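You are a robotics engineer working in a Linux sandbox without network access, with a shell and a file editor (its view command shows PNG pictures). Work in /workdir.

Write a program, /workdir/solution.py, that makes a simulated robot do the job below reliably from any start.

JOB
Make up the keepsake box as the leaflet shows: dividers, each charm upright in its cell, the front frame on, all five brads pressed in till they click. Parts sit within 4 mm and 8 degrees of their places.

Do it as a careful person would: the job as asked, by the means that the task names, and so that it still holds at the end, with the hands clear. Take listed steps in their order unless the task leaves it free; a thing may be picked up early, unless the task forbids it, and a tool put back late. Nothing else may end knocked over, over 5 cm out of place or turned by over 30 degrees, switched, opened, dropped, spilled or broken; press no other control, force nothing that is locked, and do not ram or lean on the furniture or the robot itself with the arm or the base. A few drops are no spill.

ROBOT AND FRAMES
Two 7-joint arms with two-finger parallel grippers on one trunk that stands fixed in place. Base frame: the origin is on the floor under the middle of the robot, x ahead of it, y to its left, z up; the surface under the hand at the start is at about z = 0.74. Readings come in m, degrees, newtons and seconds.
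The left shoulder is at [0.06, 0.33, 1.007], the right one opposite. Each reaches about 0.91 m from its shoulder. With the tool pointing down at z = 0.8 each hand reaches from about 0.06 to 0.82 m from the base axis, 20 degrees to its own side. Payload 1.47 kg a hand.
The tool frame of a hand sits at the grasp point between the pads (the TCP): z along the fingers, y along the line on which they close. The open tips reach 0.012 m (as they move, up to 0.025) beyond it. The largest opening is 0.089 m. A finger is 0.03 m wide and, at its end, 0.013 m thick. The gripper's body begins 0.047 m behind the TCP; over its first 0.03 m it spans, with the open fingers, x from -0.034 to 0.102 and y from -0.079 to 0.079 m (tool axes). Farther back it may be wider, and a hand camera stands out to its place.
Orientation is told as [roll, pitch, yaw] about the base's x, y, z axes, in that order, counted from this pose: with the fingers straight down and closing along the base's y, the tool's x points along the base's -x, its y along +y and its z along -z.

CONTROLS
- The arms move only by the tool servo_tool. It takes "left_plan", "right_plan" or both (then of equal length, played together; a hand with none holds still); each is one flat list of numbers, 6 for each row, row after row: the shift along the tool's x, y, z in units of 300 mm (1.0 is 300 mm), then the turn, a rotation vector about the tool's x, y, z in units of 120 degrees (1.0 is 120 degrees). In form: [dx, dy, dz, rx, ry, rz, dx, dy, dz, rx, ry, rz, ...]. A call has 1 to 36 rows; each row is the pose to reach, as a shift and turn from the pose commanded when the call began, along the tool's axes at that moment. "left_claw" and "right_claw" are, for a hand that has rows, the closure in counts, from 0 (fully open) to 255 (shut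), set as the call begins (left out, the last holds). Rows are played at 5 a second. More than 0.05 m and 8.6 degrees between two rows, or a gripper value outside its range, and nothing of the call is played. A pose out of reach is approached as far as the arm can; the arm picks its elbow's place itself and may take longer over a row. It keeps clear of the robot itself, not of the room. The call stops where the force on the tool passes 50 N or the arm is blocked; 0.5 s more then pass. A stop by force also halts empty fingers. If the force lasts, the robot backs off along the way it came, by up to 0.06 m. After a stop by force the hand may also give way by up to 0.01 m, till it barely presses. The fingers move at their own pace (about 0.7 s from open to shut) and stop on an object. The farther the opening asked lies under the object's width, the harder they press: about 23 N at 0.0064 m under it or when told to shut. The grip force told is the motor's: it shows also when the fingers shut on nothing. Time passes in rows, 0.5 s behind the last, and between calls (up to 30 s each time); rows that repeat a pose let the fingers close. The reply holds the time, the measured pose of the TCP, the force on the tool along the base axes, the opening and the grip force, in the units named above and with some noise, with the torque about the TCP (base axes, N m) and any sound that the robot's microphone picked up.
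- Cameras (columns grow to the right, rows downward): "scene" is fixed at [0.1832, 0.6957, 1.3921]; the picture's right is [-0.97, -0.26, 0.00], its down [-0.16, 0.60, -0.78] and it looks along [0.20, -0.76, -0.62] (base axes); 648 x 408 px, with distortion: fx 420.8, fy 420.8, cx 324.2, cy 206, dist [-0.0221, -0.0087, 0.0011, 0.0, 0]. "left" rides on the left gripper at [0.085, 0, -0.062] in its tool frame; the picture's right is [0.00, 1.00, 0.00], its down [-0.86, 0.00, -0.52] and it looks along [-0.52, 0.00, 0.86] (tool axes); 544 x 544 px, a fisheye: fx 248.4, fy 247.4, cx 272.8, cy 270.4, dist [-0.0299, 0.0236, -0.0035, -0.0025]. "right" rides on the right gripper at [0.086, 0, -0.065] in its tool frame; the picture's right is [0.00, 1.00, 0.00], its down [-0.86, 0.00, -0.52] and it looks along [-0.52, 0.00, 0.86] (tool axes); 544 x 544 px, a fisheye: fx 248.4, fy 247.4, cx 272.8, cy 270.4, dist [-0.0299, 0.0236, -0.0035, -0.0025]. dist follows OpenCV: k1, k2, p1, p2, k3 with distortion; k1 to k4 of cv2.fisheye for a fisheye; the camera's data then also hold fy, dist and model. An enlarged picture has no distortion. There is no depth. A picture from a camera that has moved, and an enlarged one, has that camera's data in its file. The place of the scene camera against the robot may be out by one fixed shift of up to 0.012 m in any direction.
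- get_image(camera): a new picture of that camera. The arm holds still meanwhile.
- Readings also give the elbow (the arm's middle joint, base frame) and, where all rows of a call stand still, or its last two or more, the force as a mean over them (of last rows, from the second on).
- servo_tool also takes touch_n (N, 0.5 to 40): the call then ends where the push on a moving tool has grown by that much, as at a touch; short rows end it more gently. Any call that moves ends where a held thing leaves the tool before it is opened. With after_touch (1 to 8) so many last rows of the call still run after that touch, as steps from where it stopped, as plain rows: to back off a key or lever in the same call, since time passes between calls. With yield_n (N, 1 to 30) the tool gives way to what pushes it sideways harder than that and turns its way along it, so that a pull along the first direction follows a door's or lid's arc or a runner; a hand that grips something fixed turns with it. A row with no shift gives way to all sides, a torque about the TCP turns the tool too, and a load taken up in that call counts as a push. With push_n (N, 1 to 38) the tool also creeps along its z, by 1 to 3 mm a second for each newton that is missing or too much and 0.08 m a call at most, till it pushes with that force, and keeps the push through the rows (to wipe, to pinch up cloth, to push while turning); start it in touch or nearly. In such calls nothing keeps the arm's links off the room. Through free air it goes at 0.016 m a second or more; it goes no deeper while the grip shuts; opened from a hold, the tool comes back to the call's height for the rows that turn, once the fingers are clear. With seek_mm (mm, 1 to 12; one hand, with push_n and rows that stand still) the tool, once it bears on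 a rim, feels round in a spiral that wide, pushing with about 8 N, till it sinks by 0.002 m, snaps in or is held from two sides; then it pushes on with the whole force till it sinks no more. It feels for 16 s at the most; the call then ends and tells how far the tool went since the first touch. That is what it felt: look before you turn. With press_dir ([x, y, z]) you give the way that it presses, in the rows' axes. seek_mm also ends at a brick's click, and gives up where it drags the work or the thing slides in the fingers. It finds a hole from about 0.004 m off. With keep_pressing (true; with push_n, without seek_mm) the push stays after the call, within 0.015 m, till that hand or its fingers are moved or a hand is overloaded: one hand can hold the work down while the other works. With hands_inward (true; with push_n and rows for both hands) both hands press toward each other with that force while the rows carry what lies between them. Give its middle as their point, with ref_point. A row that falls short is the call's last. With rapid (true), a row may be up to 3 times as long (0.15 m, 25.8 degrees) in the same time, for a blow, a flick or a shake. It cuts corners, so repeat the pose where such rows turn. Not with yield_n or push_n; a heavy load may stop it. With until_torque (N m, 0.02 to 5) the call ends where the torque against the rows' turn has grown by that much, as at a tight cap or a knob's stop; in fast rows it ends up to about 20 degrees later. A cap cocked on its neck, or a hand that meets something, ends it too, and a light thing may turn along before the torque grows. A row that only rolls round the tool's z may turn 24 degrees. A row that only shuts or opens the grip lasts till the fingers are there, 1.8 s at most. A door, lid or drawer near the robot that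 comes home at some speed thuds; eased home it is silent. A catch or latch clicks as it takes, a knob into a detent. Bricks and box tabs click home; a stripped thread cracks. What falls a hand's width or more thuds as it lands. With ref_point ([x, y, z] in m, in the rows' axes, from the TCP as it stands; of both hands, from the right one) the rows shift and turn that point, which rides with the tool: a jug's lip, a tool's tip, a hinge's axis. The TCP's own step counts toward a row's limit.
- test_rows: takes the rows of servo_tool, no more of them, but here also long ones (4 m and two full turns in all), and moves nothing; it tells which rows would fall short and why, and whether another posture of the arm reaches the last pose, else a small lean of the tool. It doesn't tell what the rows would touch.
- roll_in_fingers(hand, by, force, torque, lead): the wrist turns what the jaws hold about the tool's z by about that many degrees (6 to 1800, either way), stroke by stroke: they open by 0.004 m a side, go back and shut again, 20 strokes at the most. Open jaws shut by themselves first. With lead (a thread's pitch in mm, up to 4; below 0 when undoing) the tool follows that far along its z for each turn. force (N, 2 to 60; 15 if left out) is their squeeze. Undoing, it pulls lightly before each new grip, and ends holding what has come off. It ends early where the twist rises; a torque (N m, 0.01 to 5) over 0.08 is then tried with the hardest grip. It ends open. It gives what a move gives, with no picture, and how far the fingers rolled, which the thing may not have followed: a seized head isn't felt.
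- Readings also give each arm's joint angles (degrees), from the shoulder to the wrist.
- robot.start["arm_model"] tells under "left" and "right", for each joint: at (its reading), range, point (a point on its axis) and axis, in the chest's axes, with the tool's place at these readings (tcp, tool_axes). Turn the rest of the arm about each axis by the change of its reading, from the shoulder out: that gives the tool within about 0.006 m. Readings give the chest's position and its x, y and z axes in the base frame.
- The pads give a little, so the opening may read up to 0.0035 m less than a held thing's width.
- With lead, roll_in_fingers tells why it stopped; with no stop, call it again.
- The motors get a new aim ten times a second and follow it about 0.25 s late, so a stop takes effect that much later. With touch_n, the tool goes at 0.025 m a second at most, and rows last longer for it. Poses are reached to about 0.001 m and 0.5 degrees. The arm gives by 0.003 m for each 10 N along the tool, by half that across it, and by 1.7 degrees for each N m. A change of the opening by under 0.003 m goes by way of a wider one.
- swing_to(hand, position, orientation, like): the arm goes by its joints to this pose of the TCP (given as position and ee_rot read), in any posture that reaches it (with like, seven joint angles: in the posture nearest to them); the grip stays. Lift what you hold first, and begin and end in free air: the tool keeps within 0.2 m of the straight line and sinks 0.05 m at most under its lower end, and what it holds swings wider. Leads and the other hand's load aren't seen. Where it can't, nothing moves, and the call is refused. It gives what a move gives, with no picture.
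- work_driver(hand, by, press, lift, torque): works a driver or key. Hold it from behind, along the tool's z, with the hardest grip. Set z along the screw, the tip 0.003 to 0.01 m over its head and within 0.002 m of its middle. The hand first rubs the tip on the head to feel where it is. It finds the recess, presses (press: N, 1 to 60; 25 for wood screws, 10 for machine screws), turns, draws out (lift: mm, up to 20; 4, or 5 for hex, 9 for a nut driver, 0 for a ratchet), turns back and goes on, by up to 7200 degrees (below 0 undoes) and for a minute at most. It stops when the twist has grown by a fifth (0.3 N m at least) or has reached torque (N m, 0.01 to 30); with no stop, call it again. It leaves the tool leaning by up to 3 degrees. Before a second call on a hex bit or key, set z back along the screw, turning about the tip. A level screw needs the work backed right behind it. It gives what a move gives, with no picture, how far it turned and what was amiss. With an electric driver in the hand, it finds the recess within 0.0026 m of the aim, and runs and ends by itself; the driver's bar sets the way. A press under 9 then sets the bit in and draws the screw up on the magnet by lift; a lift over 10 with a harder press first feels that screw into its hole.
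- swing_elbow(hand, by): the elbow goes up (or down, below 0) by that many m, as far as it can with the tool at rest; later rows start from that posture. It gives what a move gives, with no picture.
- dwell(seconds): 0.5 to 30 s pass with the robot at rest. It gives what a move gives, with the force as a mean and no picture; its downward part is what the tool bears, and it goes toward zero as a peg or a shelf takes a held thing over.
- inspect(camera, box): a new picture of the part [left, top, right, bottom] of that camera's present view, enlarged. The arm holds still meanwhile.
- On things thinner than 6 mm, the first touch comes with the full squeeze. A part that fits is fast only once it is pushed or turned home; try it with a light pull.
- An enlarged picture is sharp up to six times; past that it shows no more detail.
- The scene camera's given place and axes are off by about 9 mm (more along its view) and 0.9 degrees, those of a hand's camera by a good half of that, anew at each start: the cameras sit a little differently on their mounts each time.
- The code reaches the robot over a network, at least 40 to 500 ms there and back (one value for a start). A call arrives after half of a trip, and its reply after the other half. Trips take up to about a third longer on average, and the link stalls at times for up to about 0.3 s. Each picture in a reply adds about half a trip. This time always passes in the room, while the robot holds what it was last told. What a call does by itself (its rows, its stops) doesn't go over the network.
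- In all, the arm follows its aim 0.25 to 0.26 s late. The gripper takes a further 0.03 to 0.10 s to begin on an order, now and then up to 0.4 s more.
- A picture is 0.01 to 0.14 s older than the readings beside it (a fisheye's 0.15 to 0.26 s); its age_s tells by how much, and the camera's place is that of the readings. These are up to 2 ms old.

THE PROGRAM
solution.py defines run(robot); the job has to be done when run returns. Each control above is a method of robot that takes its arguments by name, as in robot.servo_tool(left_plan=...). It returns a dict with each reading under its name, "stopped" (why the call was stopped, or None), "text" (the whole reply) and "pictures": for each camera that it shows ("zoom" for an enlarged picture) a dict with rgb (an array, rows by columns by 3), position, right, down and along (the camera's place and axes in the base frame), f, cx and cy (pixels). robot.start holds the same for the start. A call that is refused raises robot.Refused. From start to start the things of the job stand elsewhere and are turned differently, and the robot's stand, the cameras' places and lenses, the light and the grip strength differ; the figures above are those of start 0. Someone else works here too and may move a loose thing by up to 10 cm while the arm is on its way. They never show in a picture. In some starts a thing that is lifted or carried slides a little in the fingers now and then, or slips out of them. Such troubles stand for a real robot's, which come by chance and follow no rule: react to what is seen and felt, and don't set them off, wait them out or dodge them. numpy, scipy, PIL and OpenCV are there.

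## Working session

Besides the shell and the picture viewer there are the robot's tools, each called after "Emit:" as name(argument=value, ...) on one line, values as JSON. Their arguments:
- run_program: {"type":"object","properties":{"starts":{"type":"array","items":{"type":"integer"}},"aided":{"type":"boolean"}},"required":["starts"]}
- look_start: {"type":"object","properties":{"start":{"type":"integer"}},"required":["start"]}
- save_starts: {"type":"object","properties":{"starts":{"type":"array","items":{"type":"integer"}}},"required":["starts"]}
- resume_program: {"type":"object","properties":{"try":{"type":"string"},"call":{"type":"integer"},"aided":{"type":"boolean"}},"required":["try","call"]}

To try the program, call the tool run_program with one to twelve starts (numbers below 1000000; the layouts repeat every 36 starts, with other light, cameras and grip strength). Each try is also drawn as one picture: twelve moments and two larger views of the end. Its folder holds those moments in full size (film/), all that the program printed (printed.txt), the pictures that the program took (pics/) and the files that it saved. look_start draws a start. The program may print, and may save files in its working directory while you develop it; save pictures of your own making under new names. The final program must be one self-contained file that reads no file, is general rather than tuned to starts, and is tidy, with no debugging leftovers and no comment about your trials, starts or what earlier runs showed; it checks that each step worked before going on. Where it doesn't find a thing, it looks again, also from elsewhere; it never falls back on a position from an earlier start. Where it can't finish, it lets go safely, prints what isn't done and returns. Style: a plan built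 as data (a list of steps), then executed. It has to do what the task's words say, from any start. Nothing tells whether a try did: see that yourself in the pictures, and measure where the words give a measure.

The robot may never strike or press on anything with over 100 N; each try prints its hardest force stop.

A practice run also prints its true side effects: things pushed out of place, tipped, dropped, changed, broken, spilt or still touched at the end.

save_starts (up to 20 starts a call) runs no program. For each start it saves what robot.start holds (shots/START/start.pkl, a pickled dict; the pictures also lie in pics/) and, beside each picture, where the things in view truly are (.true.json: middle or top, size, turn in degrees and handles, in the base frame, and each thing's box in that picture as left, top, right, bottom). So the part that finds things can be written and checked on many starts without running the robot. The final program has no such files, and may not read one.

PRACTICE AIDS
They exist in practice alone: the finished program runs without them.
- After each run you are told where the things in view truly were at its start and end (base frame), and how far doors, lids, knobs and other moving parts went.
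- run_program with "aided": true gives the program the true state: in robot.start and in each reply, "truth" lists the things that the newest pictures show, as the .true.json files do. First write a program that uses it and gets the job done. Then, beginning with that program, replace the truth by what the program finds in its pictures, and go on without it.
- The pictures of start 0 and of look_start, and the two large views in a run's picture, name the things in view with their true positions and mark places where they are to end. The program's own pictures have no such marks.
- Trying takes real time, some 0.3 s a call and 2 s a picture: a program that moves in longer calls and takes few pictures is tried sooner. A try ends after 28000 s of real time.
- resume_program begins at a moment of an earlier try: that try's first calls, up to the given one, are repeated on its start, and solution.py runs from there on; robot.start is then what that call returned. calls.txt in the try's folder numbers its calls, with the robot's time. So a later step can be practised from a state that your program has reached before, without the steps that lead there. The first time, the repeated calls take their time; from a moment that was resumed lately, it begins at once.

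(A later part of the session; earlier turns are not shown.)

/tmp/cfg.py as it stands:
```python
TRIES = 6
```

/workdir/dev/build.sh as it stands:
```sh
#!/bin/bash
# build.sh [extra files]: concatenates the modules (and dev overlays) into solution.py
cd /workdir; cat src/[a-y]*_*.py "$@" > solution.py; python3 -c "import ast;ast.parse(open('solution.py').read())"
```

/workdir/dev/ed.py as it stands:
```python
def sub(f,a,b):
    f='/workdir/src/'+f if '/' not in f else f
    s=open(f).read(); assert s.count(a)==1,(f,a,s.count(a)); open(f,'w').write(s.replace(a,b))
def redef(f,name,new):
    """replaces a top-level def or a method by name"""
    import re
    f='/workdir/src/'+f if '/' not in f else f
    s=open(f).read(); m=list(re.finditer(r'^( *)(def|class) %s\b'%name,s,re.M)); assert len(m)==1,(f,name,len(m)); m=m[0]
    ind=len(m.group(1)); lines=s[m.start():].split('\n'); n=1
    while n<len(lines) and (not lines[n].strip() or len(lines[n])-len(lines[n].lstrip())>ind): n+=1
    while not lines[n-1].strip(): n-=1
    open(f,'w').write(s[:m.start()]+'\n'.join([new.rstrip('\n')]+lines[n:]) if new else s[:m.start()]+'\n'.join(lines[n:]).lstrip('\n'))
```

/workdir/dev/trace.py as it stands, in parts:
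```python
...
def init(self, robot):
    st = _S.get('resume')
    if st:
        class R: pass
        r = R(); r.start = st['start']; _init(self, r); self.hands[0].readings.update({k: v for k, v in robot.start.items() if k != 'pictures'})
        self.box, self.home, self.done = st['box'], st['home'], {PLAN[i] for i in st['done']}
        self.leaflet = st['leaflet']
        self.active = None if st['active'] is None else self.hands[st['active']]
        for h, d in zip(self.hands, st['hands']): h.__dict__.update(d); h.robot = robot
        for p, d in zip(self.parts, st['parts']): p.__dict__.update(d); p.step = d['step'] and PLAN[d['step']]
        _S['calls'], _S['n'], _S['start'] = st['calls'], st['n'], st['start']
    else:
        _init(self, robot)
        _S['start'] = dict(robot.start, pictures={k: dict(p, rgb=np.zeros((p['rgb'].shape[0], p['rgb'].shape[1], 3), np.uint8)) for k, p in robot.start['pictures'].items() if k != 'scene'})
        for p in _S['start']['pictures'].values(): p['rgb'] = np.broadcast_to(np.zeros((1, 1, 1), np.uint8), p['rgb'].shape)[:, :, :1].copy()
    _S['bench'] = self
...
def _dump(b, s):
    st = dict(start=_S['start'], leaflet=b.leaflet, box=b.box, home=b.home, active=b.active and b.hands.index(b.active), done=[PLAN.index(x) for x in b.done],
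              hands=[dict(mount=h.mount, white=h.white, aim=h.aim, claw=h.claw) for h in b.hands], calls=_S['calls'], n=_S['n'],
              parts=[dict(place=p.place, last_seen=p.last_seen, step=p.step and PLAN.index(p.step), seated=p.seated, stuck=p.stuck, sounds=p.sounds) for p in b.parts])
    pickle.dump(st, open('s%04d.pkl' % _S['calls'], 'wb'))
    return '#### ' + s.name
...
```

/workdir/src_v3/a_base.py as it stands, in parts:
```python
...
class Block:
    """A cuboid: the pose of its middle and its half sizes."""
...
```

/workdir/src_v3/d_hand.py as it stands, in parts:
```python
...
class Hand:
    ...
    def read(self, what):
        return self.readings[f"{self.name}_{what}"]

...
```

Emit:
run_program(starts=[1,4,8,14,21,25,27,29,31,33,34,35])

```text
start 1: the program crashed; ended at 0 s after 0 calls; force stops 0; side effects: none; picture: runs/019_start1/film.png
truly, at the start (base frame, m): long divider middle [0.449, -0.28, 0.756], turned -90.0 degrees; long divider middle [0.407, -0.28, 0.756], turned -90.0 degrees; short divider middle [0.449, -0.045, 0.756], turned -90.0 degrees; short divider middle [0.407, -0.045, 0.756], turned -90.0 degrees; blue snowflake mount middle [0.551, -0.472, 0.753], turned 54.0 degrees; yellow balloon mount middle [0.515, -0.205, 0.762], turned -90.0 degrees; green bird mount middle [0.573, -0.364, 0.762], turned -144.0 degrees; pink cat mount middle [0.666, -0.455, 0.753], turned 105.0 degrees; red heart mount middle [0.787, -0.298, 0.753], turned 17.0 degrees; cream birdcage mount middle [0.515, -0.286, 0.762], turned -91.0 degrees; teal key mount middle [0.441, -0.477, 0.753], turned -95.0 degrees; purple flower mount middle [0.584, -0.187, 0.762], turned 4.0 degrees; orange camera mount middle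 [0.663, -0.253, 0.762], turned -41.0 degrees; front frame middle [0.593, 0.198, 0.757], turned -90.0 degrees; brass brad middle [0.431, 0.29, 0.766], turned -90.0 degrees; brass brad middle [0.431, 0.243, 0.766], turned -90.0 degrees
truly, at the end (base frame, m): long divider middle [0.449, -0.28, 0.756], turned -90.0 degrees; long divider middle [0.407, -0.28, 0.756], turned -90.0 degrees; short divider middle [0.449, -0.045, 0.756], turned -90.0 degrees; short divider middle [0.407, -0.045, 0.756], turned -90.0 degrees; blue snowflake mount middle [0.551, -0.472, 0.753], turned 54.0 degrees; yellow balloon mount middle [0.515, -0.205, 0.762], turned -90.0 degrees; green bird mount middle [0.573, -0.364, 0.762], turned -144.0 degrees; pink cat mount middle [0.666, -0.455, 0.753], turned 105.0 degrees; red heart mount middle [0.787, -0.298, 0.753], turned 17.0 degrees; cream birdcage mount middle [0.515, -0.286, 0.762], turned -91.0 degrees; teal key mount middle [0.441, -0.477, 0.753], turned -95.0 degrees; purple flower mount middle [0.584, -0.187, 0.762], turned 4.0 degrees; orange camera mount middle [0.663, -0.253, 0.762], turned -41.0 degrees; front frame middle [0.593, 0.198, 0.757], turned -90.0 degrees; brass brad middle [0.431, 0.29, 0.766], turned -90.0 degrees; brass brad middle [0.431, 0.243, 0.766], turned -90.0 degrees
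Traceback (most recent call last):
  File "solution.py", line 2325, in run
    try: _run(robot)
         ~~~~^^^^^^^
  File "solution.py", line 2207, in run
    step.action(bench, step)
    ~~~~~~~~~~~^^^^^^^^^^^^^
  File "solution.py", line 2237, in g
    if before: log(f.__name__, before(*a, **k))
                               ~~~~~~^^^^^^^^^
  File "solution.py", line 2320, in _dump
    pickle.dump(st, open('s%04d.pkl' % _S['calls'], 'wb'))
    ~~~~~~~~~~~^^^^^^^^^^^^^^^^^^^^^^^^^^^^^^^^^^^^^^^^^^^
_pickle.PicklingError: Can't pickle <class '<run_path>.Block'>: import of module '<run_path>' failed

start 4: the program crashed; ended at 0 s after 0 calls; force stops 0; side effects: none; picture: runs/019_start4/film.png
truly, at the start (base frame, m): long divider middle [0.399, -0.28, 0.756], turned -90.0 degrees; long divider middle [0.357, -0.28, 0.756], turned -90.0 degrees; short divider middle [0.399, -0.045, 0.756], turned -90.0 degrees; short divider middle [0.357, -0.045, 0.756], turned -90.0 degrees; blue snowflake mount middle [0.769, -0.359, 0.753], turned -55.0 degrees; yellow balloon mount middle [0.465, -0.205, 0.762], turned -90.0 degrees; green bird mount middle [0.558, -0.192, 0.762], turned 93.0 degrees; pink cat mount middle [0.38, -0.431, 0.758], turned -107.0 degrees; red heart mount middle [0.642, -0.374, 0.762], turned -33.0 degrees; cream birdcage mount middle [0.465, -0.286, 0.762], turned -91.0 degrees; teal key mount middle [0.565, -0.468, 0.753], turned 72.0 degrees; purple flower mount middle [0.697, -0.476, 0.753], turned -144.0 degrees; orange camera mount middle [0.549, -0.357, 0.762], turned -59.0 degrees; front frame middle [0.543, 0.198, 0.757], turned -90.0 degrees; brass brad middle [0.394, 0.317, 0.751], turned 25.0 degrees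; brass brad middle [0.381, 0.243, 0.766], turned -90.0 degrees
truly, at the end (base frame, m): long divider middle [0.399, -0.28, 0.756], turned -90.0 degrees; long divider middle [0.357, -0.28, 0.756], turned -90.0 degrees; short divider middle [0.399, -0.045, 0.756], turned -90.0 degrees; short divider middle [0.357, -0.045, 0.756], turned -90.0 degrees; blue snowflake mount middle [0.769, -0.359, 0.753], turned -55.0 degrees; yellow balloon mount middle [0.465, -0.205, 0.762], turned -90.0 degrees; green bird mount middle [0.558, -0.192, 0.762], turned 93.0 degrees; pink cat mount middle [0.38, -0.431, 0.758], turned -107.0 degrees; red heart mount middle [0.642, -0.374, 0.762], turned -33.0 degrees; cream birdcage mount middle [0.465, -0.286, 0.762], turned -91.0 degrees; teal key mount middle [0.565, -0.468, 0.753], turned 72.0 degrees; purple flower mount middle [0.697, -0.476, 0.753], turned -144.0 degrees; orange camera mount middle [0.549, -0.357, 0.762], turned -59.0 degrees; front frame middle [0.543, 0.198, 0.757], turned -90.0 degrees; brass brad middle [0.394, 0.317, 0.751], turned 25.0 degrees; brass brad middle [0.381, 0.243, 0.766], turned -90.0 degrees
Traceback (most recent call last):
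  File "solution.py", line 2325, in run
    try: _run(robot)
         ~~~~^^^^^^^
  File "solution.py", line 2207, in run
    step.action(bench, step)
    ~~~~~~~~~~~^^^^^^^^^^^^^
  File "solution.py", line 2237, in g
    if before: log(f.__name__, before(*a, **k))
                               ~~~~~~^^^^^^^^^
  File "solution.py", line 2320, in _dump
    pickle.dump(st, open('s%04d.pkl' % _S['calls'], 'wb'))
    ~~~~~~~~~~~^^^^^^^^^^^^^^^^^^^^^^^^^^^^^^^^^^^^^^^^^^^
_pickle.PicklingError: Can't pickle <class '<run_path>.Block'>: import of module '<run_path>' failed

start 8: the program crashed; ended at 0 s after 0 calls; force stops 0; side effects: none; picture: runs/019_start8/film.png
truly, at the start (base frame, m): long divider middle [0.349, -0.28, 0.756], turned -90.0 degrees; long divider middle [0.307, -0.28, 0.756], turned -90.0 degrees; short divider middle [0.349, -0.045, 0.756], turned -90.0 degrees; short divider middle [0.307, -0.045, 0.756], turned -90.0 degrees; blue snowflake mount middle [0.707, -0.304, 0.753], turned 170.0 degrees; yellow balloon mount middle [0.398, -0.207, 0.762], turned -99.0 degrees; green bird mount middle [0.632, -0.384, 0.758], turned 57.0 degrees; pink cat mount middle [0.476, -0.377, 0.762], turned -129.0 degrees; red heart mount middle [0.547, -0.272, 0.762], turned -145.0 degrees; cream birdcage mount middle [0.469, -0.28, 0.762], turned 172.0 degrees; teal key mount middle [0.372, -0.482, 0.753], turned -66.0 degrees; purple flower mount middle [0.399, -0.353, 0.762], turned -154.0 degrees; orange camera mount middle [0.519, -0.457, 0.753], turned 104.0 degrees; front frame middle [0.493, 0.198, 0.757], turned -90.0 degrees; brass brad middle [0.331, 0.29, 0.766], turned -90.0 degrees; brass brad middle [0.331, 0.243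, 0.766], turned -90.0 degrees
truly, at the end (base frame, m): long divider middle [0.349, -0.28, 0.756], turned -90.0 degrees; long divider middle [0.307, -0.28, 0.756], turned -90.0 degrees; short divider middle [0.349, -0.045, 0.756], turned -90.0 degrees; short divider middle [0.307, -0.045, 0.756], turned -90.0 degrees; blue snowflake mount middle [0.707, -0.304, 0.753], turned 170.0 degrees; yellow balloon mount middle [0.398, -0.207, 0.762], turned -99.0 degrees; green bird mount middle [0.632, -0.384, 0.758], turned 57.0 degrees; pink cat mount middle [0.476, -0.377, 0.762], turned -129.0 degrees; red heart mount middle [0.547, -0.272, 0.762], turned -145.0 degrees; cream birdcage mount middle [0.469, -0.28, 0.762], turned 172.0 degrees; teal key mount middle [0.372, -0.482, 0.753], turned -66.0 degrees; purple flower mount middle [0.399, -0.353, 0.762], turned -154.0 degrees; orange camera mount middle [0.519, -0.457, 0.753], turned 104.0 degrees; front frame middle [0.493, 0.198, 0.757], turned -90.0 degrees; brass brad middle [0.331, 0.29, 0.766], turned -90.0 degrees; brass brad middle [0.331, 0.243, 0.766], turned -90.0 degrees
Traceback (most recent call last):
  File "solution.py", line 2325, in run
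    try: _run(robot)
         ~~~~^^^^^^^
  File "solution.py", line 2207, in run
    step.action(bench, step)
    ~~~~~~~~~~~^^^^^^^^^^^^^
  File "solution.py", line 2237, in g
    if before: log(f.__name__, before(*a, **k))
                               ~~~~~~^^^^^^^^^
  File "solution.py", line 2320, in _dump
    pickle.dump(st, open('s%04d.pkl' % _S['calls'], 'wb'))
    ~~~~~~~~~~~^^^^^^^^^^^^^^^^^^^^^^^^^^^^^^^^^^^^^^^^^^^
_pickle.PicklingError: Can't pickle <class '<run_path>.Block'>: import of module '<run_path>' failed

start 14: the program crashed; ended at 0 s after 0 calls; force stops 0; side effects: none; picture: runs/019_start14/film.png
truly, at the start (base frame, m): long divider middle [0.499, -0.18, 0.756], turned -90.0 degrees; long divider middle [0.457, -0.18, 0.756], turned -90.0 degrees; short divider middle [0.499, 0.055, 0.756], turned -90.0 degrees; short divider middle [0.457, 0.055, 0.756], turned -90.0 degrees; blue snowflake mount middle [0.613, -0.259, 0.762], turned 157.0 degrees; yellow balloon mount middle [0.484, -0.379, 0.753], turned 169.0 degrees; green bird mount middle [0.719, -0.153, 0.762], turned -133.0 degrees; pink cat mount middle [0.782, -0.313, 0.753], turned 80.0 degrees; red heart mount middle [0.637, -0.113, 0.762], turned -178.0 degrees; cream birdcage mount middle [0.894, -0.18, 0.753], turned -154.0 degrees; teal key mount middle [0.562, -0.169, 0.762], turned -115.0 degrees; purple flower mount middle [0.628, -0.409, 0.753], turned 107.0 degrees; orange camera mount middle [0.704, -0.369, 0.753], turned 45.0 degrees; front frame middle [0.643, 0.298, 0.757], turned -90.0 degrees; brass brad middle [0.481, 0.39, 0.766], turned -90.0 degrees; brass brad middle [0.481, 0.343, 0.766], turned -90.0 degrees
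truly, at the end (base frame, m): long divider middle [0.499, -0.18, 0.756], turned -90.0 degrees; long divider middle [0.457, -0.18, 0.756], turned -90.0 degrees; short divider middle [0.499, 0.055, 0.756], turned -90.0 degrees; short divider middle [0.457, 0.055, 0.756], turned -90.0 degrees; blue snowflake mount middle [0.613, -0.259, 0.762], turned 157.0 degrees; yellow balloon mount middle [0.484, -0.379, 0.753], turned 169.0 degrees; green bird mount middle [0.719, -0.153, 0.762], turned -133.0 degrees; pink cat mount middle [0.782, -0.313, 0.753], turned 80.0 degrees; red heart mount middle [0.637, -0.113, 0.762], turned -178.0 degrees; cream birdcage mount middle [0.894, -0.18, 0.753], turned -154.0 degrees; teal key mount middle [0.562, -0.169, 0.762], turned -115.0 degrees; purple flower mount middle [0.628, -0.409, 0.753], turned 107.0 degrees; orange camera mount middle [0.704, -0.369, 0.753], turned 45.0 degrees; front frame middle [0.643, 0.298, 0.757], turned -90.0 degrees; brass brad middle [0.481, 0.39, 0.766], turned -90.0 degrees; brass brad middle [0.481, 0.343, 0.766], turned -90.0 degrees
Traceback (most recent call last):
  File "solution.py", line 2325, in run
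    try: _run(robot)
         ~~~~^^^^^^^
  File "solution.py", line 2207, in run
    step.action(bench, step)
    ~~~~~~~~~~~^^^^^^^^^^^^^
  File "solution.py", line 2237, in g
    if before: log(f.__name__, before(*a, **k))
                               ~~~~~~^^^^^^^^^
  File "solution.py", line 2320, in _dump
    pickle.dump(st, open('s%04d.pkl' % _S['calls'], 'wb'))
    ~~~~~~~~~~~^^^^^^^^^^^^^^^^^^^^^^^^^^^^^^^^^^^^^^^^^^^
_pickle.PicklingError: Can't pickle <class '<run_path>.Block'>: import of module '<run_path>' failed

start 21: the program crashed; ended at 0 s after 0 calls; force stops 0; side effects: none; picture: runs/019_start21/film.png
truly, at the start (base frame, m): long divider middle [0.299, -0.23, 0.756], turned -90.0 degrees; long divider middle [0.257, -0.23, 0.756], turned -90.0 degrees; short divider middle [0.299, 0.005, 0.756], turned -90.0 degrees; short divider middle [0.257, 0.005, 0.756], turned -90.0 degrees; blue snowflake mount middle [0.44, -0.446, 0.753], turned -108.0 degrees; yellow balloon mount middle [0.365, -0.155, 0.762], turned -90.0 degrees; green bird mount middle [0.653, -0.351, 0.753], turned -94.0 degrees; pink cat mount middle [0.371, -0.288, 0.762], turned 87.0 degrees; red heart mount middle [0.443, -0.245, 0.762], turned -139.0 degrees; cream birdcage mount middle [0.242, -0.36, 0.761], turned -91.0 degrees; teal key mount middle [0.429, -0.361, 0.761], turned -7.0 degrees; purple flower mount middle [0.441, -0.165, 0.762], turned 33.0 degrees; orange camera mount middle [0.583, -0.306, 0.757], turned -77.0 degrees; front frame middle [0.443, 0.248, 0.757], turned -90.0 degrees; brass brad middle [0.281, 0.34, 0.766], turned -90.0 degrees; brass brad middle [0.281, 0.293, 0.766], turned -90.0 degrees
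truly, at the end (base frame, m): long divider middle [0.299, -0.23, 0.756], turned -90.0 degrees; long divider middle [0.257, -0.23, 0.756], turned -90.0 degrees; short divider middle [0.299, 0.005, 0.756], turned -90.0 degrees; short divider middle [0.257, 0.005, 0.756], turned -90.0 degrees; blue snowflake mount middle [0.44, -0.446, 0.753], turned -108.0 degrees; yellow balloon mount middle [0.365, -0.155, 0.762], turned -90.0 degrees; green bird mount middle [0.653, -0.351, 0.753], turned -94.0 degrees; pink cat mount middle [0.371, -0.288, 0.762], turned 87.0 degrees; red heart mount middle [0.443, -0.245, 0.762], turned -139.0 degrees; cream birdcage mount middle [0.242, -0.36, 0.761], turned -91.0 degrees; teal key mount middle [0.429, -0.361, 0.761], turned -7.0 degrees; purple flower mount middle [0.441, -0.165, 0.762], turned 33.0 degrees; orange camera mount middle [0.583, -0.306, 0.757], turned -77.0 degrees; front frame middle [0.443, 0.248, 0.757], turned -90.0 degrees; brass brad middle [0.281, 0.34, 0.766], turned -90.0 degrees; brass brad middle [0.281, 0.293, 0.766], turned -90.0 degrees
Traceback (most recent call last):
  File "solution.py", line 2325, in run
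    try: _run(robot)
         ~~~~^^^^^^^
  File "solution.py", line 2207, in run
    step.action(bench, step)
    ~~~~~~~~~~~^^^^^^^^^^^^^
  File "solution.py", line 2237, in g
    if before: log(f.__name__, before(*a, **k))
                               ~~~~~~^^^^^^^^^
  File "solution.py", line 2320, in _dump
    pickle.dump(st, open('s%04d.pkl' % _S['calls'], 'wb'))
    ~~~~~~~~~~~^^^^^^^^^^^^^^^^^^^^^^^^^^^^^^^^^^^^^^^^^^^
_pickle.PicklingError: Can't pickle <class '<run_path>.Block'>: import of module '<run_path>' failed

start 25: the program crashed; ended at 0 s after 0 calls; force stops 0; side effects: none; picture: runs/019_start25/film.png
truly, at the start (base frame, m): long divider middle [0.449, -0.23, 0.756], turned -90.0 degrees; long divider middle [0.407, -0.23, 0.756], turned -90.0 degrees; short divider middle [0.449, 0.005, 0.756], turned -90.0 degrees; short divider middle [0.407, 0.005, 0.756], turned -90.0 degrees; blue snowflake mount middle [0.647, -0.319, 0.762], turned 88.0 degrees; yellow balloon mount middle [0.522, -0.256, 0.762], turned -159.0 degrees; green bird mount middle [0.516, -0.159, 0.762], turned -102.0 degrees; pink cat mount middle [0.464, -0.421, 0.753], turned -25.0 degrees; red heart mount middle [0.824, -0.262, 0.753], turned -76.0 degrees; cream birdcage mount middle [0.758, -0.317, 0.753], turned 86.0 degrees; teal key mount middle [0.83, -0.346, 0.753], turned 146.0 degrees; purple flower mount middle [0.551, -0.325, 0.762], turned -88.0 degrees; orange camera mount middle [0.618, -0.189, 0.762], turned 130.0 degrees; front frame middle [0.593, 0.248, 0.757], turned -90.0 degrees; brass brad middle [0.429, 0.355, 0.766], turned -55.0 degrees; brass brad middle [0.431, 0.293, 0.766], turned -90.0 degrees
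truly, at the end (base frame, m): long divider middle [0.449, -0.23, 0.756], turned -90.0 degrees; long divider middle [0.407, -0.23, 0.756], turned -90.0 degrees; short divider middle [0.449, 0.005, 0.756], turned -90.0 degrees; short divider middle [0.407, 0.005, 0.756], turned -90.0 degrees; blue snowflake mount middle [0.647, -0.319, 0.762], turned 88.0 degrees; yellow balloon mount middle [0.522, -0.256, 0.762], turned -159.0 degrees; green bird mount middle [0.516, -0.159, 0.762], turned -102.0 degrees; pink cat mount middle [0.464, -0.421, 0.753], turned -25.0 degrees; red heart mount middle [0.824, -0.262, 0.753], turned -76.0 degrees; cream birdcage mount middle [0.758, -0.317, 0.753], turned 86.0 degrees; teal key mount middle [0.83, -0.346, 0.753], turned 146.0 degrees; purple flower mount middle [0.551, -0.325, 0.762], turned -88.0 degrees; orange camera mount middle [0.618, -0.189, 0.762], turned 130.0 degrees; front frame middle [0.593, 0.248, 0.757], turned -90.0 degrees; brass brad middle [0.429, 0.355, 0.766], turned -55.0 degrees; brass brad middle [0.431, 0.293, 0.766], turned -90.0 degrees
Traceback (most recent call last):
  File "solution.py", line 2325, in run
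    try: _run(robot)
         ~~~~^^^^^^^
  File "solution.py", line 2207, in run
    step.action(bench, step)
    ~~~~~~~~~~~^^^^^^^^^^^^^
  File "solution.py", line 2237, in g
    if before: log(f.__name__, before(*a, **k))
                               ~~~~~~^^^^^^^^^
  File "solution.py", line 2320, in _dump
    pickle.dump(st, open('s%04d.pkl' % _S['calls'], 'wb'))
    ~~~~~~~~~~~^^^^^^^^^^^^^^^^^^^^^^^^^^^^^^^^^^^^^^^^^^^
_pickle.PicklingError: Can't pickle <class '<run_path>.Block'>: import of module '<run_path>' failed

start 27: the program crashed; ended at 0 s after 0 calls; force stops 0; side effects: none; picture: runs/019_start27/film.png
truly, at the start (base frame, m): long divider middle [0.499, -0.18, 0.756], turned -90.0 degrees; long divider middle [0.457, -0.18, 0.756], turned -90.0 degrees; short divider middle [0.499, 0.055, 0.756], turned -90.0 degrees; short divider middle [0.457, 0.055, 0.756], turned -90.0 degrees; blue snowflake mount middle [0.676, -0.276, 0.762], turned 74.0 degrees; yellow balloon mount middle [0.714, -0.103, 0.762], turned 66.0 degrees; green bird mount middle [0.812, -0.271, 0.753], turned -108.0 degrees; pink cat mount middle [0.524, -0.32, 0.758], turned -178.0 degrees; red heart mount middle [0.588, -0.394, 0.753], turned -122.0 degrees; cream birdcage mount middle [0.551, -0.206, 0.762], turned -157.0 degrees; teal key mount middle [0.846, -0.355, 0.753], turned -156.0 degrees; purple flower mount middle [0.558, -0.137, 0.762], turned -82.0 degrees; orange camera mount middle [0.704, -0.203, 0.762], turned -87.0 degrees; front frame middle [0.643, 0.298, 0.757], turned -90.0 degrees; brass brad middle [0.481, 0.39, 0.766], turned -90.0 degrees; brass brad middle [0.481, 0.343, 0.766], turned -90.0 degrees
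truly, at the end (base frame, m): long divider middle [0.499, -0.18, 0.756], turned -90.0 degrees; long divider middle [0.457, -0.18, 0.756], turned -90.0 degrees; short divider middle [0.499, 0.055, 0.756], turned -90.0 degrees; short divider middle [0.457, 0.055, 0.756], turned -90.0 degrees; blue snowflake mount middle [0.676, -0.276, 0.762], turned 74.0 degrees; yellow balloon mount middle [0.714, -0.103, 0.762], turned 66.0 degrees; green bird mount middle [0.812, -0.271, 0.753], turned -108.0 degrees; pink cat mount middle [0.524, -0.32, 0.758], turned -178.0 degrees; red heart mount middle [0.588, -0.394, 0.753], turned -122.0 degrees; cream birdcage mount middle [0.551, -0.206, 0.762], turned -157.0 degrees; teal key mount middle [0.846, -0.355, 0.753], turned -156.0 degrees; purple flower mount middle [0.558, -0.137, 0.762], turned -82.0 degrees; orange camera mount middle [0.704, -0.203, 0.762], turned -87.0 degrees; front frame middle [0.643, 0.298, 0.757], turned -90.0 degrees; brass brad middle [0.481, 0.39, 0.766], turned -90.0 degrees; brass brad middle [0.481, 0.343, 0.766], turned -90.0 degrees
Traceback (most recent call last):
  File "solution.py", line 2325, in run
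    try: _run(robot)
         ~~~~^^^^^^^
  File "solution.py", line 2207, in run
    step.action(bench, step)
    ~~~~~~~~~~~^^^^^^^^^^^^^
  File "solution.py", line 2237, in g
    if before: log(f.__name__, before(*a, **k))
                               ~~~~~~^^^^^^^^^
  File "solution.py", line 2320, in _dump
    pickle.dump(st, open('s%04d.pkl' % _S['calls'], 'wb'))
    ~~~~~~~~~~~^^^^^^^^^^^^^^^^^^^^^^^^^^^^^^^^^^^^^^^^^^^
_pickle.PicklingError: Can't pickle <class '<run_path>.Block'>: import of module '<run_path>' failed

start 29: the program crashed; ended at 0 s after 0 calls; force stops 0; side effects: none; picture: runs/019_start29/film.png
truly, at the start (base frame, m): long divider middle [0.349, -0.23, 0.756], turned -90.0 degrees; long divider middle [0.288, -0.235, 0.756], turned -79.0 degrees; short divider middle [0.349, 0.005, 0.756], turned -90.0 degrees; short divider middle [0.307, 0.005, 0.756], turned -90.0 degrees; blue snowflake mount middle [0.567, -0.145, 0.762], turned -127.0 degrees; yellow balloon mount middle [0.39, -0.136, 0.762], turned -96.0 degrees; green bird mount middle [0.5, -0.23, 0.762], turned -12.0 degrees; pink cat mount middle [0.726, -0.328, 0.753], turned 143.0 degrees; red heart mount middle [0.63, -0.276, 0.758], turned -175.0 degrees; cream birdcage mount middle [0.436, -0.247, 0.762], turned 92.0 degrees; teal key mount middle [0.422, -0.348, 0.762], turned -155.0 degrees; purple flower mount middle [0.508, -0.408, 0.753], turned -83.0 degrees; orange camera mount middle [0.528, -0.311, 0.762], turned 12.0 degrees; front frame middle [0.493, 0.248, 0.757], turned -90.0 degrees; brass brad middle [0.331, 0.34, 0.766], turned -90.0 degrees; brass brad middle [0.331, 0.293, 0.766], turned -90.0 degrees
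truly, at the end (base frame, m): long divider middle [0.349, -0.23, 0.756], turned -90.0 degrees; long divider middle [0.288, -0.235, 0.756], turned -79.0 degrees; short divider middle [0.349, 0.005, 0.756], turned -90.0 degrees; short divider middle [0.307, 0.005, 0.756], turned -90.0 degrees; blue snowflake mount middle [0.567, -0.145, 0.762], turned -127.0 degrees; yellow balloon mount middle [0.39, -0.136, 0.762], turned -96.0 degrees; green bird mount middle [0.5, -0.23, 0.762], turned -12.0 degrees; pink cat mount middle [0.726, -0.328, 0.753], turned 143.0 degrees; red heart mount middle [0.63, -0.276, 0.758], turned -175.0 degrees; cream birdcage mount middle [0.436, -0.247, 0.762], turned 92.0 degrees; teal key mount middle [0.422, -0.348, 0.762], turned -155.0 degrees; purple flower mount middle [0.508, -0.408, 0.753], turned -83.0 degrees; orange camera mount middle [0.528, -0.311, 0.762], turned 12.0 degrees; front frame middle [0.493, 0.248, 0.757], turned -90.0 degrees; brass brad middle [0.331, 0.34, 0.766], turned -90.0 degrees; brass brad middle [0.331, 0.293, 0.766], turned -90.0 degrees
Traceback (most recent call last):
  File "solution.py", line 2325, in run
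    try: _run(robot)
         ~~~~^^^^^^^
  File "solution.py", line 2207, in run
    step.action(bench, step)
    ~~~~~~~~~~~^^^^^^^^^^^^^
  File "solution.py", line 2237, in g
    if before: log(f.__name__, before(*a, **k))
                               ~~~~~~^^^^^^^^^
  File "solution.py", line 2320, in _dump
    pickle.dump(st, open('s%04d.pkl' % _S['calls'], 'wb'))
    ~~~~~~~~~~~^^^^^^^^^^^^^^^^^^^^^^^^^^^^^^^^^^^^^^^^^^^
_pickle.PicklingError: Can't pickle <class '<run_path>.Block'>: import of module '<run_path>' failed

start 31: the program crashed; ended at 0 s after 0 calls; force stops 0; side effects: none; picture: runs/019_start31/film.png
truly, at the start (base frame, m): long divider middle [0.399, -0.28, 0.756], turned -90.0 degrees; long divider middle [0.357, -0.28, 0.756], turned -90.0 degrees; short divider middle [0.399, -0.045, 0.756], turned -90.0 degrees; short divider middle [0.357, -0.045, 0.756], turned -90.0 degrees; blue snowflake mount middle [0.57, -0.41, 0.761], turned -38.0 degrees; yellow balloon mount middle [0.321, 0.088, 0.76], turned 0.0 degrees; green bird mount middle [0.462, -0.21, 0.762], turned 75.0 degrees; pink cat mount middle [0.465, -0.475, 0.753], turned 19.0 degrees; red heart mount middle [0.615, -0.205, 0.762], turned -89.0 degrees; cream birdcage mount middle [0.455, -0.292, 0.762], turned 44.0 degrees; teal key mount middle [0.764, -0.333, 0.753], turned -22.0 degrees; purple flower mount middle [0.54, -0.205, 0.762], turned -93.0 degrees; orange camera mount middle [0.54, -0.286, 0.762], turned -87.0 degrees; front frame middle [0.543, 0.198, 0.757], turned -90.0 degrees; brass brad middle [0.396, 0.32, 0.75], turned 176.0 degrees; brass brad middle [0.381, 0.243, 0.766], turned -90.0 degrees
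truly, at the end (base frame, m): long divider middle [0.399, -0.28, 0.756], turned -90.0 degrees; long divider middle [0.357, -0.28, 0.756], turned -90.0 degrees; short divider middle [0.399, -0.045, 0.756], turned -90.0 degrees; short divider middle [0.357, -0.045, 0.756], turned -90.0 degrees; blue snowflake mount middle [0.57, -0.41, 0.761], turned -38.0 degrees; yellow balloon mount middle [0.321, 0.088, 0.76], turned 0.0 degrees; green bird mount middle [0.462, -0.21, 0.762], turned 75.0 degrees; pink cat mount middle [0.465, -0.475, 0.753], turned 19.0 degrees; red heart mount middle [0.615, -0.205, 0.762], turned -89.0 degrees; cream birdcage mount middle [0.455, -0.292, 0.762], turned 44.0 degrees; teal key mount middle [0.764, -0.333, 0.753], turned -22.0 degrees; purple flower mount middle [0.54, -0.205, 0.762], turned -93.0 degrees; orange camera mount middle [0.54, -0.286, 0.762], turned -87.0 degrees; front frame middle [0.543, 0.198, 0.757], turned -90.0 degrees; brass brad middle [0.396, 0.32, 0.75], turned 176.0 degrees; brass brad middle [0.381, 0.243, 0.766], turned -90.0 degrees
Traceback (most recent call last):
  File "solution.py", line 2325, in run
    try: _run(robot)
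         ~~~~^^^^^^^
  File "solution.py", line 2207, in run
    step.action(bench, step)
    ~~~~~~~~~~~^^^^^^^^^^^^^
  File "solution.py", line 2237, in g
    if before: log(f.__name__, before(*a, **k))
                               ~~~~~~^^^^^^^^^
  File "solution.py", line 2320, in _dump
    pickle.dump(st, open('s%04d.pkl' % _S['calls'], 'wb'))
    ~~~~~~~~~~~^^^^^^^^^^^^^^^^^^^^^^^^^^^^^^^^^^^^^^^^^^^
_pickle.PicklingError: Can't pickle <class '<run_path>.Block'>: import of module '<run_path>' failed

start 33: the program crashed; ended at 0 s after 0 calls; force stops 0; side effects: none; picture: runs/019_start33/film.png
truly, at the start (base frame, m): long divider middle [0.449, -0.28, 0.756], turned -90.0 degrees; long divider middle [0.407, -0.28, 0.756], turned -90.0 degrees; short divider middle [0.449, -0.045, 0.756], turned -90.0 degrees; short divider middle [0.407, -0.045, 0.756], turned -90.0 degrees; blue snowflake mount middle [0.681, -0.511, 0.753], turned -96.0 degrees; yellow balloon mount middle [0.575, -0.194, 0.762], turned 84.0 degrees; green bird mount middle [0.823, -0.34, 0.753], turned 172.0 degrees; pink cat mount middle [0.487, -0.315, 0.762], turned 96.0 degrees; red heart mount middle [0.611, -0.274, 0.762], turned 111.0 degrees; cream birdcage mount middle [0.585, -0.379, 0.762], turned 70.0 degrees; teal key mount middle [0.603, -0.489, 0.753], turned 174.0 degrees; purple flower mount middle [0.433, -0.459, 0.753], turned 79.0 degrees; orange camera mount middle [0.494, -0.239, 0.762], turned 85.0 degrees; front frame middle [0.587, 0.215, 0.757], turned -163.0 degrees; brass brad middle [0.431, 0.29, 0.766], turned -90.0 degrees; brass brad middle [0.431, 0.243, 0.766], turned -90.0 degrees
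truly, at the end (base frame, m): long divider middle [0.449, -0.28, 0.756], turned -90.0 degrees; long divider middle [0.407, -0.28, 0.756], turned -90.0 degrees; short divider middle [0.449, -0.045, 0.756], turned -90.0 degrees; short divider middle [0.407, -0.045, 0.756], turned -90.0 degrees; blue snowflake mount middle [0.681, -0.511, 0.753], turned -96.0 degrees; yellow balloon mount middle [0.575, -0.194, 0.762], turned 84.0 degrees; green bird mount middle [0.823, -0.34, 0.753], turned 172.0 degrees; pink cat mount middle [0.487, -0.315, 0.762], turned 96.0 degrees; red heart mount middle [0.611, -0.274, 0.762], turned 111.0 degrees; cream birdcage mount middle [0.585, -0.379, 0.762], turned 70.0 degrees; teal key mount middle [0.603, -0.489, 0.753], turned 174.0 degrees; purple flower mount middle [0.433, -0.459, 0.753], turned 79.0 degrees; orange camera mount middle [0.494, -0.239, 0.762], turned 85.0 degrees; front frame middle [0.587, 0.215, 0.757], turned -163.0 degrees; brass brad middle [0.431, 0.29, 0.766], turned -90.0 degrees; brass brad middle [0.431, 0.243, 0.766], turned -90.0 degrees
Traceback (most recent call last):
  File "solution.py", line 2325, in run
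    try: _run(robot)
         ~~~~^^^^^^^
  File "solution.py", line 2207, in run
    step.action(bench, step)
    ~~~~~~~~~~~^^^^^^^^^^^^^
  File "solution.py", line 2237, in g
    if before: log(f.__name__, before(*a, **k))
                               ~~~~~~^^^^^^^^^
  File "solution.py", line 2320, in _dump
    pickle.dump(st, open('s%04d.pkl' % _S['calls'], 'wb'))
    ~~~~~~~~~~~^^^^^^^^^^^^^^^^^^^^^^^^^^^^^^^^^^^^^^^^^^^
_pickle.PicklingError: Can't pickle <class '<run_path>.Block'>: import of module '<run_path>' failed

start 34: the program crashed; ended at 0 s after 0 calls; force stops 0; side effects: none; picture: runs/019_start34/film.png
truly, at the start (base frame, m): long divider middle [0.449, -0.23, 0.756], turned -90.0 degrees; long divider middle [0.407, -0.23, 0.756], turned -90.0 degrees; short divider middle [0.449, 0.005, 0.756], turned -90.0 degrees; short divider middle [0.407, 0.005, 0.756], turned -90.0 degrees; blue snowflake mount middle [0.728, -0.394, 0.753], turned 114.0 degrees; yellow balloon mount middle [0.772, -0.302, 0.753], turned 9.0 degrees; green bird mount middle [0.607, -0.412, 0.753], turned 45.0 degrees; pink cat mount middle [0.651, -0.252, 0.762], turned -83.0 degrees; red heart mount middle [0.665, -0.155, 0.762], turned -89.0 degrees; cream birdcage mount middle [0.49, -0.405, 0.753], turned 150.0 degrees; teal key mount middle [0.514, -0.262, 0.762], turned 38.0 degrees; purple flower mount middle [0.59, -0.155, 0.762], turned -93.0 degrees; orange camera mount middle [0.505, -0.152, 0.762], turned -148.0 degrees; front frame middle [0.593, 0.248, 0.757], turned -90.0 degrees; brass brad middle [0.431, 0.34, 0.766], turned -90.0 degrees; brass brad middle [0.431, 0.293, 0.766], turned -90.0 degrees
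truly, at the end (base frame, m): long divider middle [0.449, -0.23, 0.756], turned -90.0 degrees; long divider middle [0.407, -0.23, 0.756], turned -90.0 degrees; short divider middle [0.449, 0.005, 0.756], turned -90.0 degrees; short divider middle [0.407, 0.005, 0.756], turned -90.0 degrees; blue snowflake mount middle [0.728, -0.394, 0.753], turned 114.0 degrees; yellow balloon mount middle [0.772, -0.302, 0.753], turned 9.0 degrees; green bird mount middle [0.607, -0.412, 0.753], turned 45.0 degrees; pink cat mount middle [0.651, -0.252, 0.762], turned -83.0 degrees; red heart mount middle [0.665, -0.155, 0.762], turned -89.0 degrees; cream birdcage mount middle [0.49, -0.405, 0.753], turned 150.0 degrees; teal key mount middle [0.514, -0.262, 0.762], turned 38.0 degrees; purple flower mount middle [0.59, -0.155, 0.762], turned -93.0 degrees; orange camera mount middle [0.505, -0.152, 0.762], turned -148.0 degrees; front frame middle [0.593, 0.248, 0.757], turned -90.0 degrees; brass brad middle [0.431, 0.34, 0.766], turned -90.0 degrees; brass brad middle [0.431, 0.293, 0.766], turned -90.0 degrees
Traceback (most recent call last):
  File "solution.py", line 2325, in run
    try: _run(robot)
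         ~~~~^^^^^^^
  File "solution.py", line 2207, in run
    step.action(bench, step)
    ~~~~~~~~~~~^^^^^^^^^^^^^
  File "solution.py", line 2237, in g
    if before: log(f.__name__, before(*a, **k))
                               ~~~~~~^^^^^^^^^
  File "solution.py", line 2320, in _dump
    pickle.dump(st, open('s%04d.pkl' % _S['calls'], 'wb'))
    ~~~~~~~~~~~^^^^^^^^^^^^^^^^^^^^^^^^^^^^^^^^^^^^^^^^^^^
_pickle.PicklingError: Can't pickle <class '<run_path>.Block'>: import of module '<run_path>' failed

start 35: the program crashed; ended at 0 s after 0 calls; force stops 0; side effects: none; picture: runs/019_start35/film.png
truly, at the start (base frame, m): long divider middle [0.399, -0.23, 0.756], turned -90.0 degrees; long divider middle [0.357, -0.23, 0.756], turned -90.0 degrees; short divider middle [0.399, 0.005, 0.756], turned -90.0 degrees; short divider middle [0.357, 0.005, 0.756], turned -90.0 degrees; blue snowflake mount middle [0.63, -0.429, 0.753], turned -92.0 degrees; yellow balloon mount middle [0.529, -0.415, 0.753], turned -119.0 degrees; green bird mount middle [0.383, -0.377, 0.758], turned 45.0 degrees; pink cat mount middle [0.487, -0.161, 0.762], turned 151.0 degrees; red heart mount middle [0.615, -0.155, 0.762], turned -89.0 degrees; cream birdcage mount middle [0.465, -0.236, 0.762], turned -91.0 degrees; teal key mount middle [0.596, -0.319, 0.762], turned 48.0 degrees; purple flower mount middle [0.75, -0.27, 0.753], turned 176.0 degrees; orange camera mount middle [0.54, -0.236, 0.762], turned -87.0 degrees; front frame middle [0.543, 0.248, 0.757], turned -90.0 degrees; brass brad middle [0.381, 0.34, 0.766], turned -90.0 degrees; brass brad middle [0.395, 0.294, 0.766], turned -18.0 degrees
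truly, at the end (base frame, m): long divider middle [0.399, -0.23, 0.756], turned -90.0 degrees; long divider middle [0.357, -0.23, 0.756], turned -90.0 degrees; short divider middle [0.399, 0.005, 0.756], turned -90.0 degrees; short divider middle [0.357, 0.005, 0.756], turned -90.0 degrees; blue snowflake mount middle [0.63, -0.429, 0.753], turned -92.0 degrees; yellow balloon mount middle [0.529, -0.415, 0.753], turned -119.0 degrees; green bird mount middle [0.383, -0.377, 0.758], turned 45.0 degrees; pink cat mount middle [0.487, -0.161, 0.762], turned 151.0 degrees; red heart mount middle [0.615, -0.155, 0.762], turned -89.0 degrees; cream birdcage mount middle [0.465, -0.236, 0.762], turned -91.0 degrees; teal key mount middle [0.596, -0.319, 0.762], turned 48.0 degrees; purple flower mount middle [0.75, -0.27, 0.753], turned 176.0 degrees; orange camera mount middle [0.54, -0.236, 0.762], turned -87.0 degrees; front frame middle [0.543, 0.248, 0.757], turned -90.0 degrees; brass brad middle [0.381, 0.34, 0.766], turned -90.0 degrees; brass brad middle [0.395, 0.294, 0.766], turned -18.0 degrees
Traceback (most recent call last):
  File "solution.py", line 2325, in run
    try: _run(robot)
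         ~~~~^^^^^^^
  File "solution.py", line 2207, in run
    step.action(bench, step)
    ~~~~~~~~~~~^^^^^^^^^^^^^
  File "solution.py", line 2237, in g
    if before: log(f.__name__, before(*a, **k))
                               ~~~~~~^^^^^^^^^
  File "solution.py", line 2320, in _dump
    pickle.dump(st, open('s%04d.pkl' % _S['calls'], 'wb'))
    ~~~~~~~~~~~^^^^^^^^^^^^^^^^^^^^^^^^^^^^^^^^^^^^^^^^^^^
_pickle.PicklingError: Can't pickle <class '<run_path>.Block'>: import of module '<run_path>' failed
```

```bash
cd /workdir; python3 - <<'E'
exec(open('/workdir/dev/ed.py').read())
sub('/workdir/dev/trace.py',"leaflet=b.leaflet, box","leaflet=(b.leaflet.pose, b.leaflet.half), box")
sub('/workdir/dev/trace.py',"self.leaflet = st['leaflet']","self.leaflet = Block(*st['leaflet'])")
E
rm -rf runs/019_*; printf 'TRIES = 3\nPLAN[4:] = [PLAN[7], PLAN[17], PLAN[18], PLAN[-1]]\n' > /tmp/cfg.py; dev/build.sh dev/trace.py /tmp/cfg.py
```

```text
(no output)
```

Emit:
run_program(starts=[31])

```text
start 31: the program ran to its end; ended at 432 s after 258 calls; force stops 0; side effects: none; picture: runs/020_start31/film.png
truly, at the start (base frame, m): long divider middle [0.399, -0.28, 0.756], turned -90.0 degrees; long divider middle [0.357, -0.28, 0.756], turned -90.0 degrees; short divider middle [0.399, -0.045, 0.756], turned -90.0 degrees; short divider middle [0.357, -0.045, 0.756], turned -90.0 degrees; blue snowflake mount middle [0.57, -0.41, 0.761], turned -38.0 degrees; yellow balloon mount middle [0.321, 0.088, 0.76], turned 0.0 degrees; green bird mount middle [0.462, -0.21, 0.762], turned 75.0 degrees; pink cat mount middle [0.465, -0.475, 0.753], turned 19.0 degrees; red heart mount middle [0.615, -0.205, 0.762], turned -89.0 degrees; cream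 birdcage mount middle [0.455, -0.292, 0.762], turned 44.0 degrees; teal key mount middle [0.764, -0.333, 0.753], turned -22.0 degrees; purple flower mount middle [0.54, -0.205, 0.762], turned -93.0 degrees; orange camera mount middle [0.54, -0.286, 0.762], turned -87.0 degrees; front frame middle [0.543, 0.198, 0.757], turned -90.0 degrees; brass brad middle [0.396, 0.32, 0.75], turned 176.0 degrees; brass brad middle [0.381, 0.243, 0.766], turned -90.0 degrees
truly, at the end (base frame, m): long divider middle [0.563, -0.045, 0.761], turned -90.0 degrees; long divider middle [0.357, -0.28, 0.756], turned -90.0 degrees; short divider middle [0.399, -0.045, 0.756], turned -90.0 degrees; short divider middle [0.357, -0.045, 0.756], turned -90.0 degrees; blue snowflake mount middle [0.587, 0.012, 0.767], turned -90.0 degrees; yellow balloon mount middle [0.321, 0.088, 0.76], turned 0.0 degrees; green bird mount middle [0.462, -0.21, 0.762], turned 75.0 degrees; pink cat mount middle [0.465, -0.475, 0.753], turned 19.0 degrees; red heart mount middle [0.615, -0.205, 0.762], turned -89.0 degrees; cream birdcage mount middle [0.455, -0.292, 0.762], turned 44.0 degrees; teal key mount middle [0.764, -0.333, 0.753], turned -22.0 degrees; purple flower mount middle [0.54, -0.205, 0.762], turned -93.0 degrees; orange camera mount middle [0.54, -0.286, 0.762], turned -87.0 degrees; front frame middle [0.539, -0.045, 0.774], turned -90.0 degrees; brass brad middle [0.396, 0.32, 0.75], turned 176.0 degrees; brass brad middle [0.381, 0.243, 0.766], turned -90.0 degrees
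```

```bash
cd /workdir; grep -n "!!\|####\|leaflet\|hold v\|next_move\|=sweep\|balloon" runs/020_start31/log.txt | cut -c1-200; echo "TRIES = 6" > /tmp/cfg.py; dev/build.sh dev/trace.py /tmp/cfg.py
```

```text
1:   0.0 c0    find_the_box #### find the box
15:  58.3 c32   find_the_leaflet #### find the leaflet
16:  62.4 c35    =spot_leaflet (142.9 17.2 -9.0 h0.1 l28.0) cpu 0.1
17:  62.4 c35   find_the_parts #### find the parts
23:  65.2 c40     cand balloon charm 0.18 (-210.3 169.7 7.5 h0.1 l0.0)
32:  65.2 c44    =sweep ['flower brad', 'brass brad', 'brass brad', 'brass brad'] cpu 8.2
48: 109.2 c76     cand balloon charm 0.82 (-213.5 131.3 7.5 h0.1 l0.0)
49: 109.2 c77     =fit balloon charm v[34] q 0.80 (-216.3 132.0 -2.5 h90.8 l15.0) cpu 5.4
54: 109.2 c79    =sweep ['balloon charm', 'birdcage charm', 'brass brad'] cpu 25.4
55: 141.8 c85    =fit balloon charm v[37, 38] q 0.81 (-213.3 132.0 0.4 h90.2 l19.8) cpu 0.3
74: 163.7 c110   =sweep ['birdcage charm', 'camera charm'] cpu 8.0
82: 188.2 c127   =sweep ['snowflake charm'] cpu 1.3
87: 209.8 c137   =sweep [] cpu 0.6
88: 209.8 c137  install #### far long divider
89: 209.8 c137   =next_move right cost 1.7 w 5 slant 0->0 final True goal (24.5 0.0 5.0 h0.0 l0.0) tip [0.  0.  3.5] cpu 0.2
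94: 227.0 c148   hold v65 q [0.66, 0.68, 0.68, 0.53, 0.73, 0.72, 0.63, 0.74, 0.74, 0.65] moved [-0.8 -0.   4.7] [-0.3 -1.7  0.2]
106: 246.0 c159  install #### snowflake charm
107: 246.0 c159   =next_move right cost 2.9 w 28 slant 16->0 final True goal (49.0 57.0 5.0 h0.0 l0.0) tip [ 0.  0. 15.] cpu 0.3
112: 276.7 c171   hold v71 q [0.89] moved [-0.8 -0.2  1.1] [ 0.1  1.9 -0.4]
124: 287.6 c177  install #### front frame
125: 287.6 c177   =next_move right cost 1.7 w 24 slant 0->0 final True goal (0.0 0.0 17.0 h0.0 l0.0) tip [-81.9 -28.5   4. ] cpu 0.4
130: 310.7 c188   hold v76 q [0.77, 0.79, 0.58, 0.49, 0.79, 0.59, 0.48, 0.57, 0.47, 0.45] moved [ 0.4 -0.3  0.6] [ 0.7 -0.1  0.1]
138: 334.5 c204  !!PRINT front frame: the box's holes are not to be seen
143: 344.9 c207     hold v85 q [0.79, 0.81, 0.57, 0.49, 0.82, 0.62, 0.52, 0.68, 0.47, 0.44] moved [-0.1 -0.6  1.1] [-0.   0.1  0.3]
148: 359.5 c216  install #### front frame
149: 359.5 c216   =next_move right cost 1.7 w 24 slant 0->0 final True goal (0.0 0.0 17.0 h0.0 l0.0) tip [-81.9  28.5   4. ] cpu 0.5
154: 376.1 c227   hold v90 q [0.76, 0.75, 0.32, 0.43, 0.76, 0.25, 0.51, 0.57, 0.28, 0.52] moved [ 0.6 -0.2  0.2] [0.3 0.1 0.4]
165: 395.5 c238  install #### flower brad
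166: 395.5 c238   =next_move right cost 2.1 w 24 slant 0->0 final True goal (82.0 0.0 34.0 h30.0 l0.0) tip [0.  0.  1.5] cpu 0.4
171: 412.5 c249   hold v95 q [0.84] moved [ 0.1 -0.1 -0.1] [-0.2  0.5  0.2]
184: 425.5 c256  clear_the_hands #### clear the hands
185: 432.2 c258  !!END cpu 119 pictures 97 done 8/8
```

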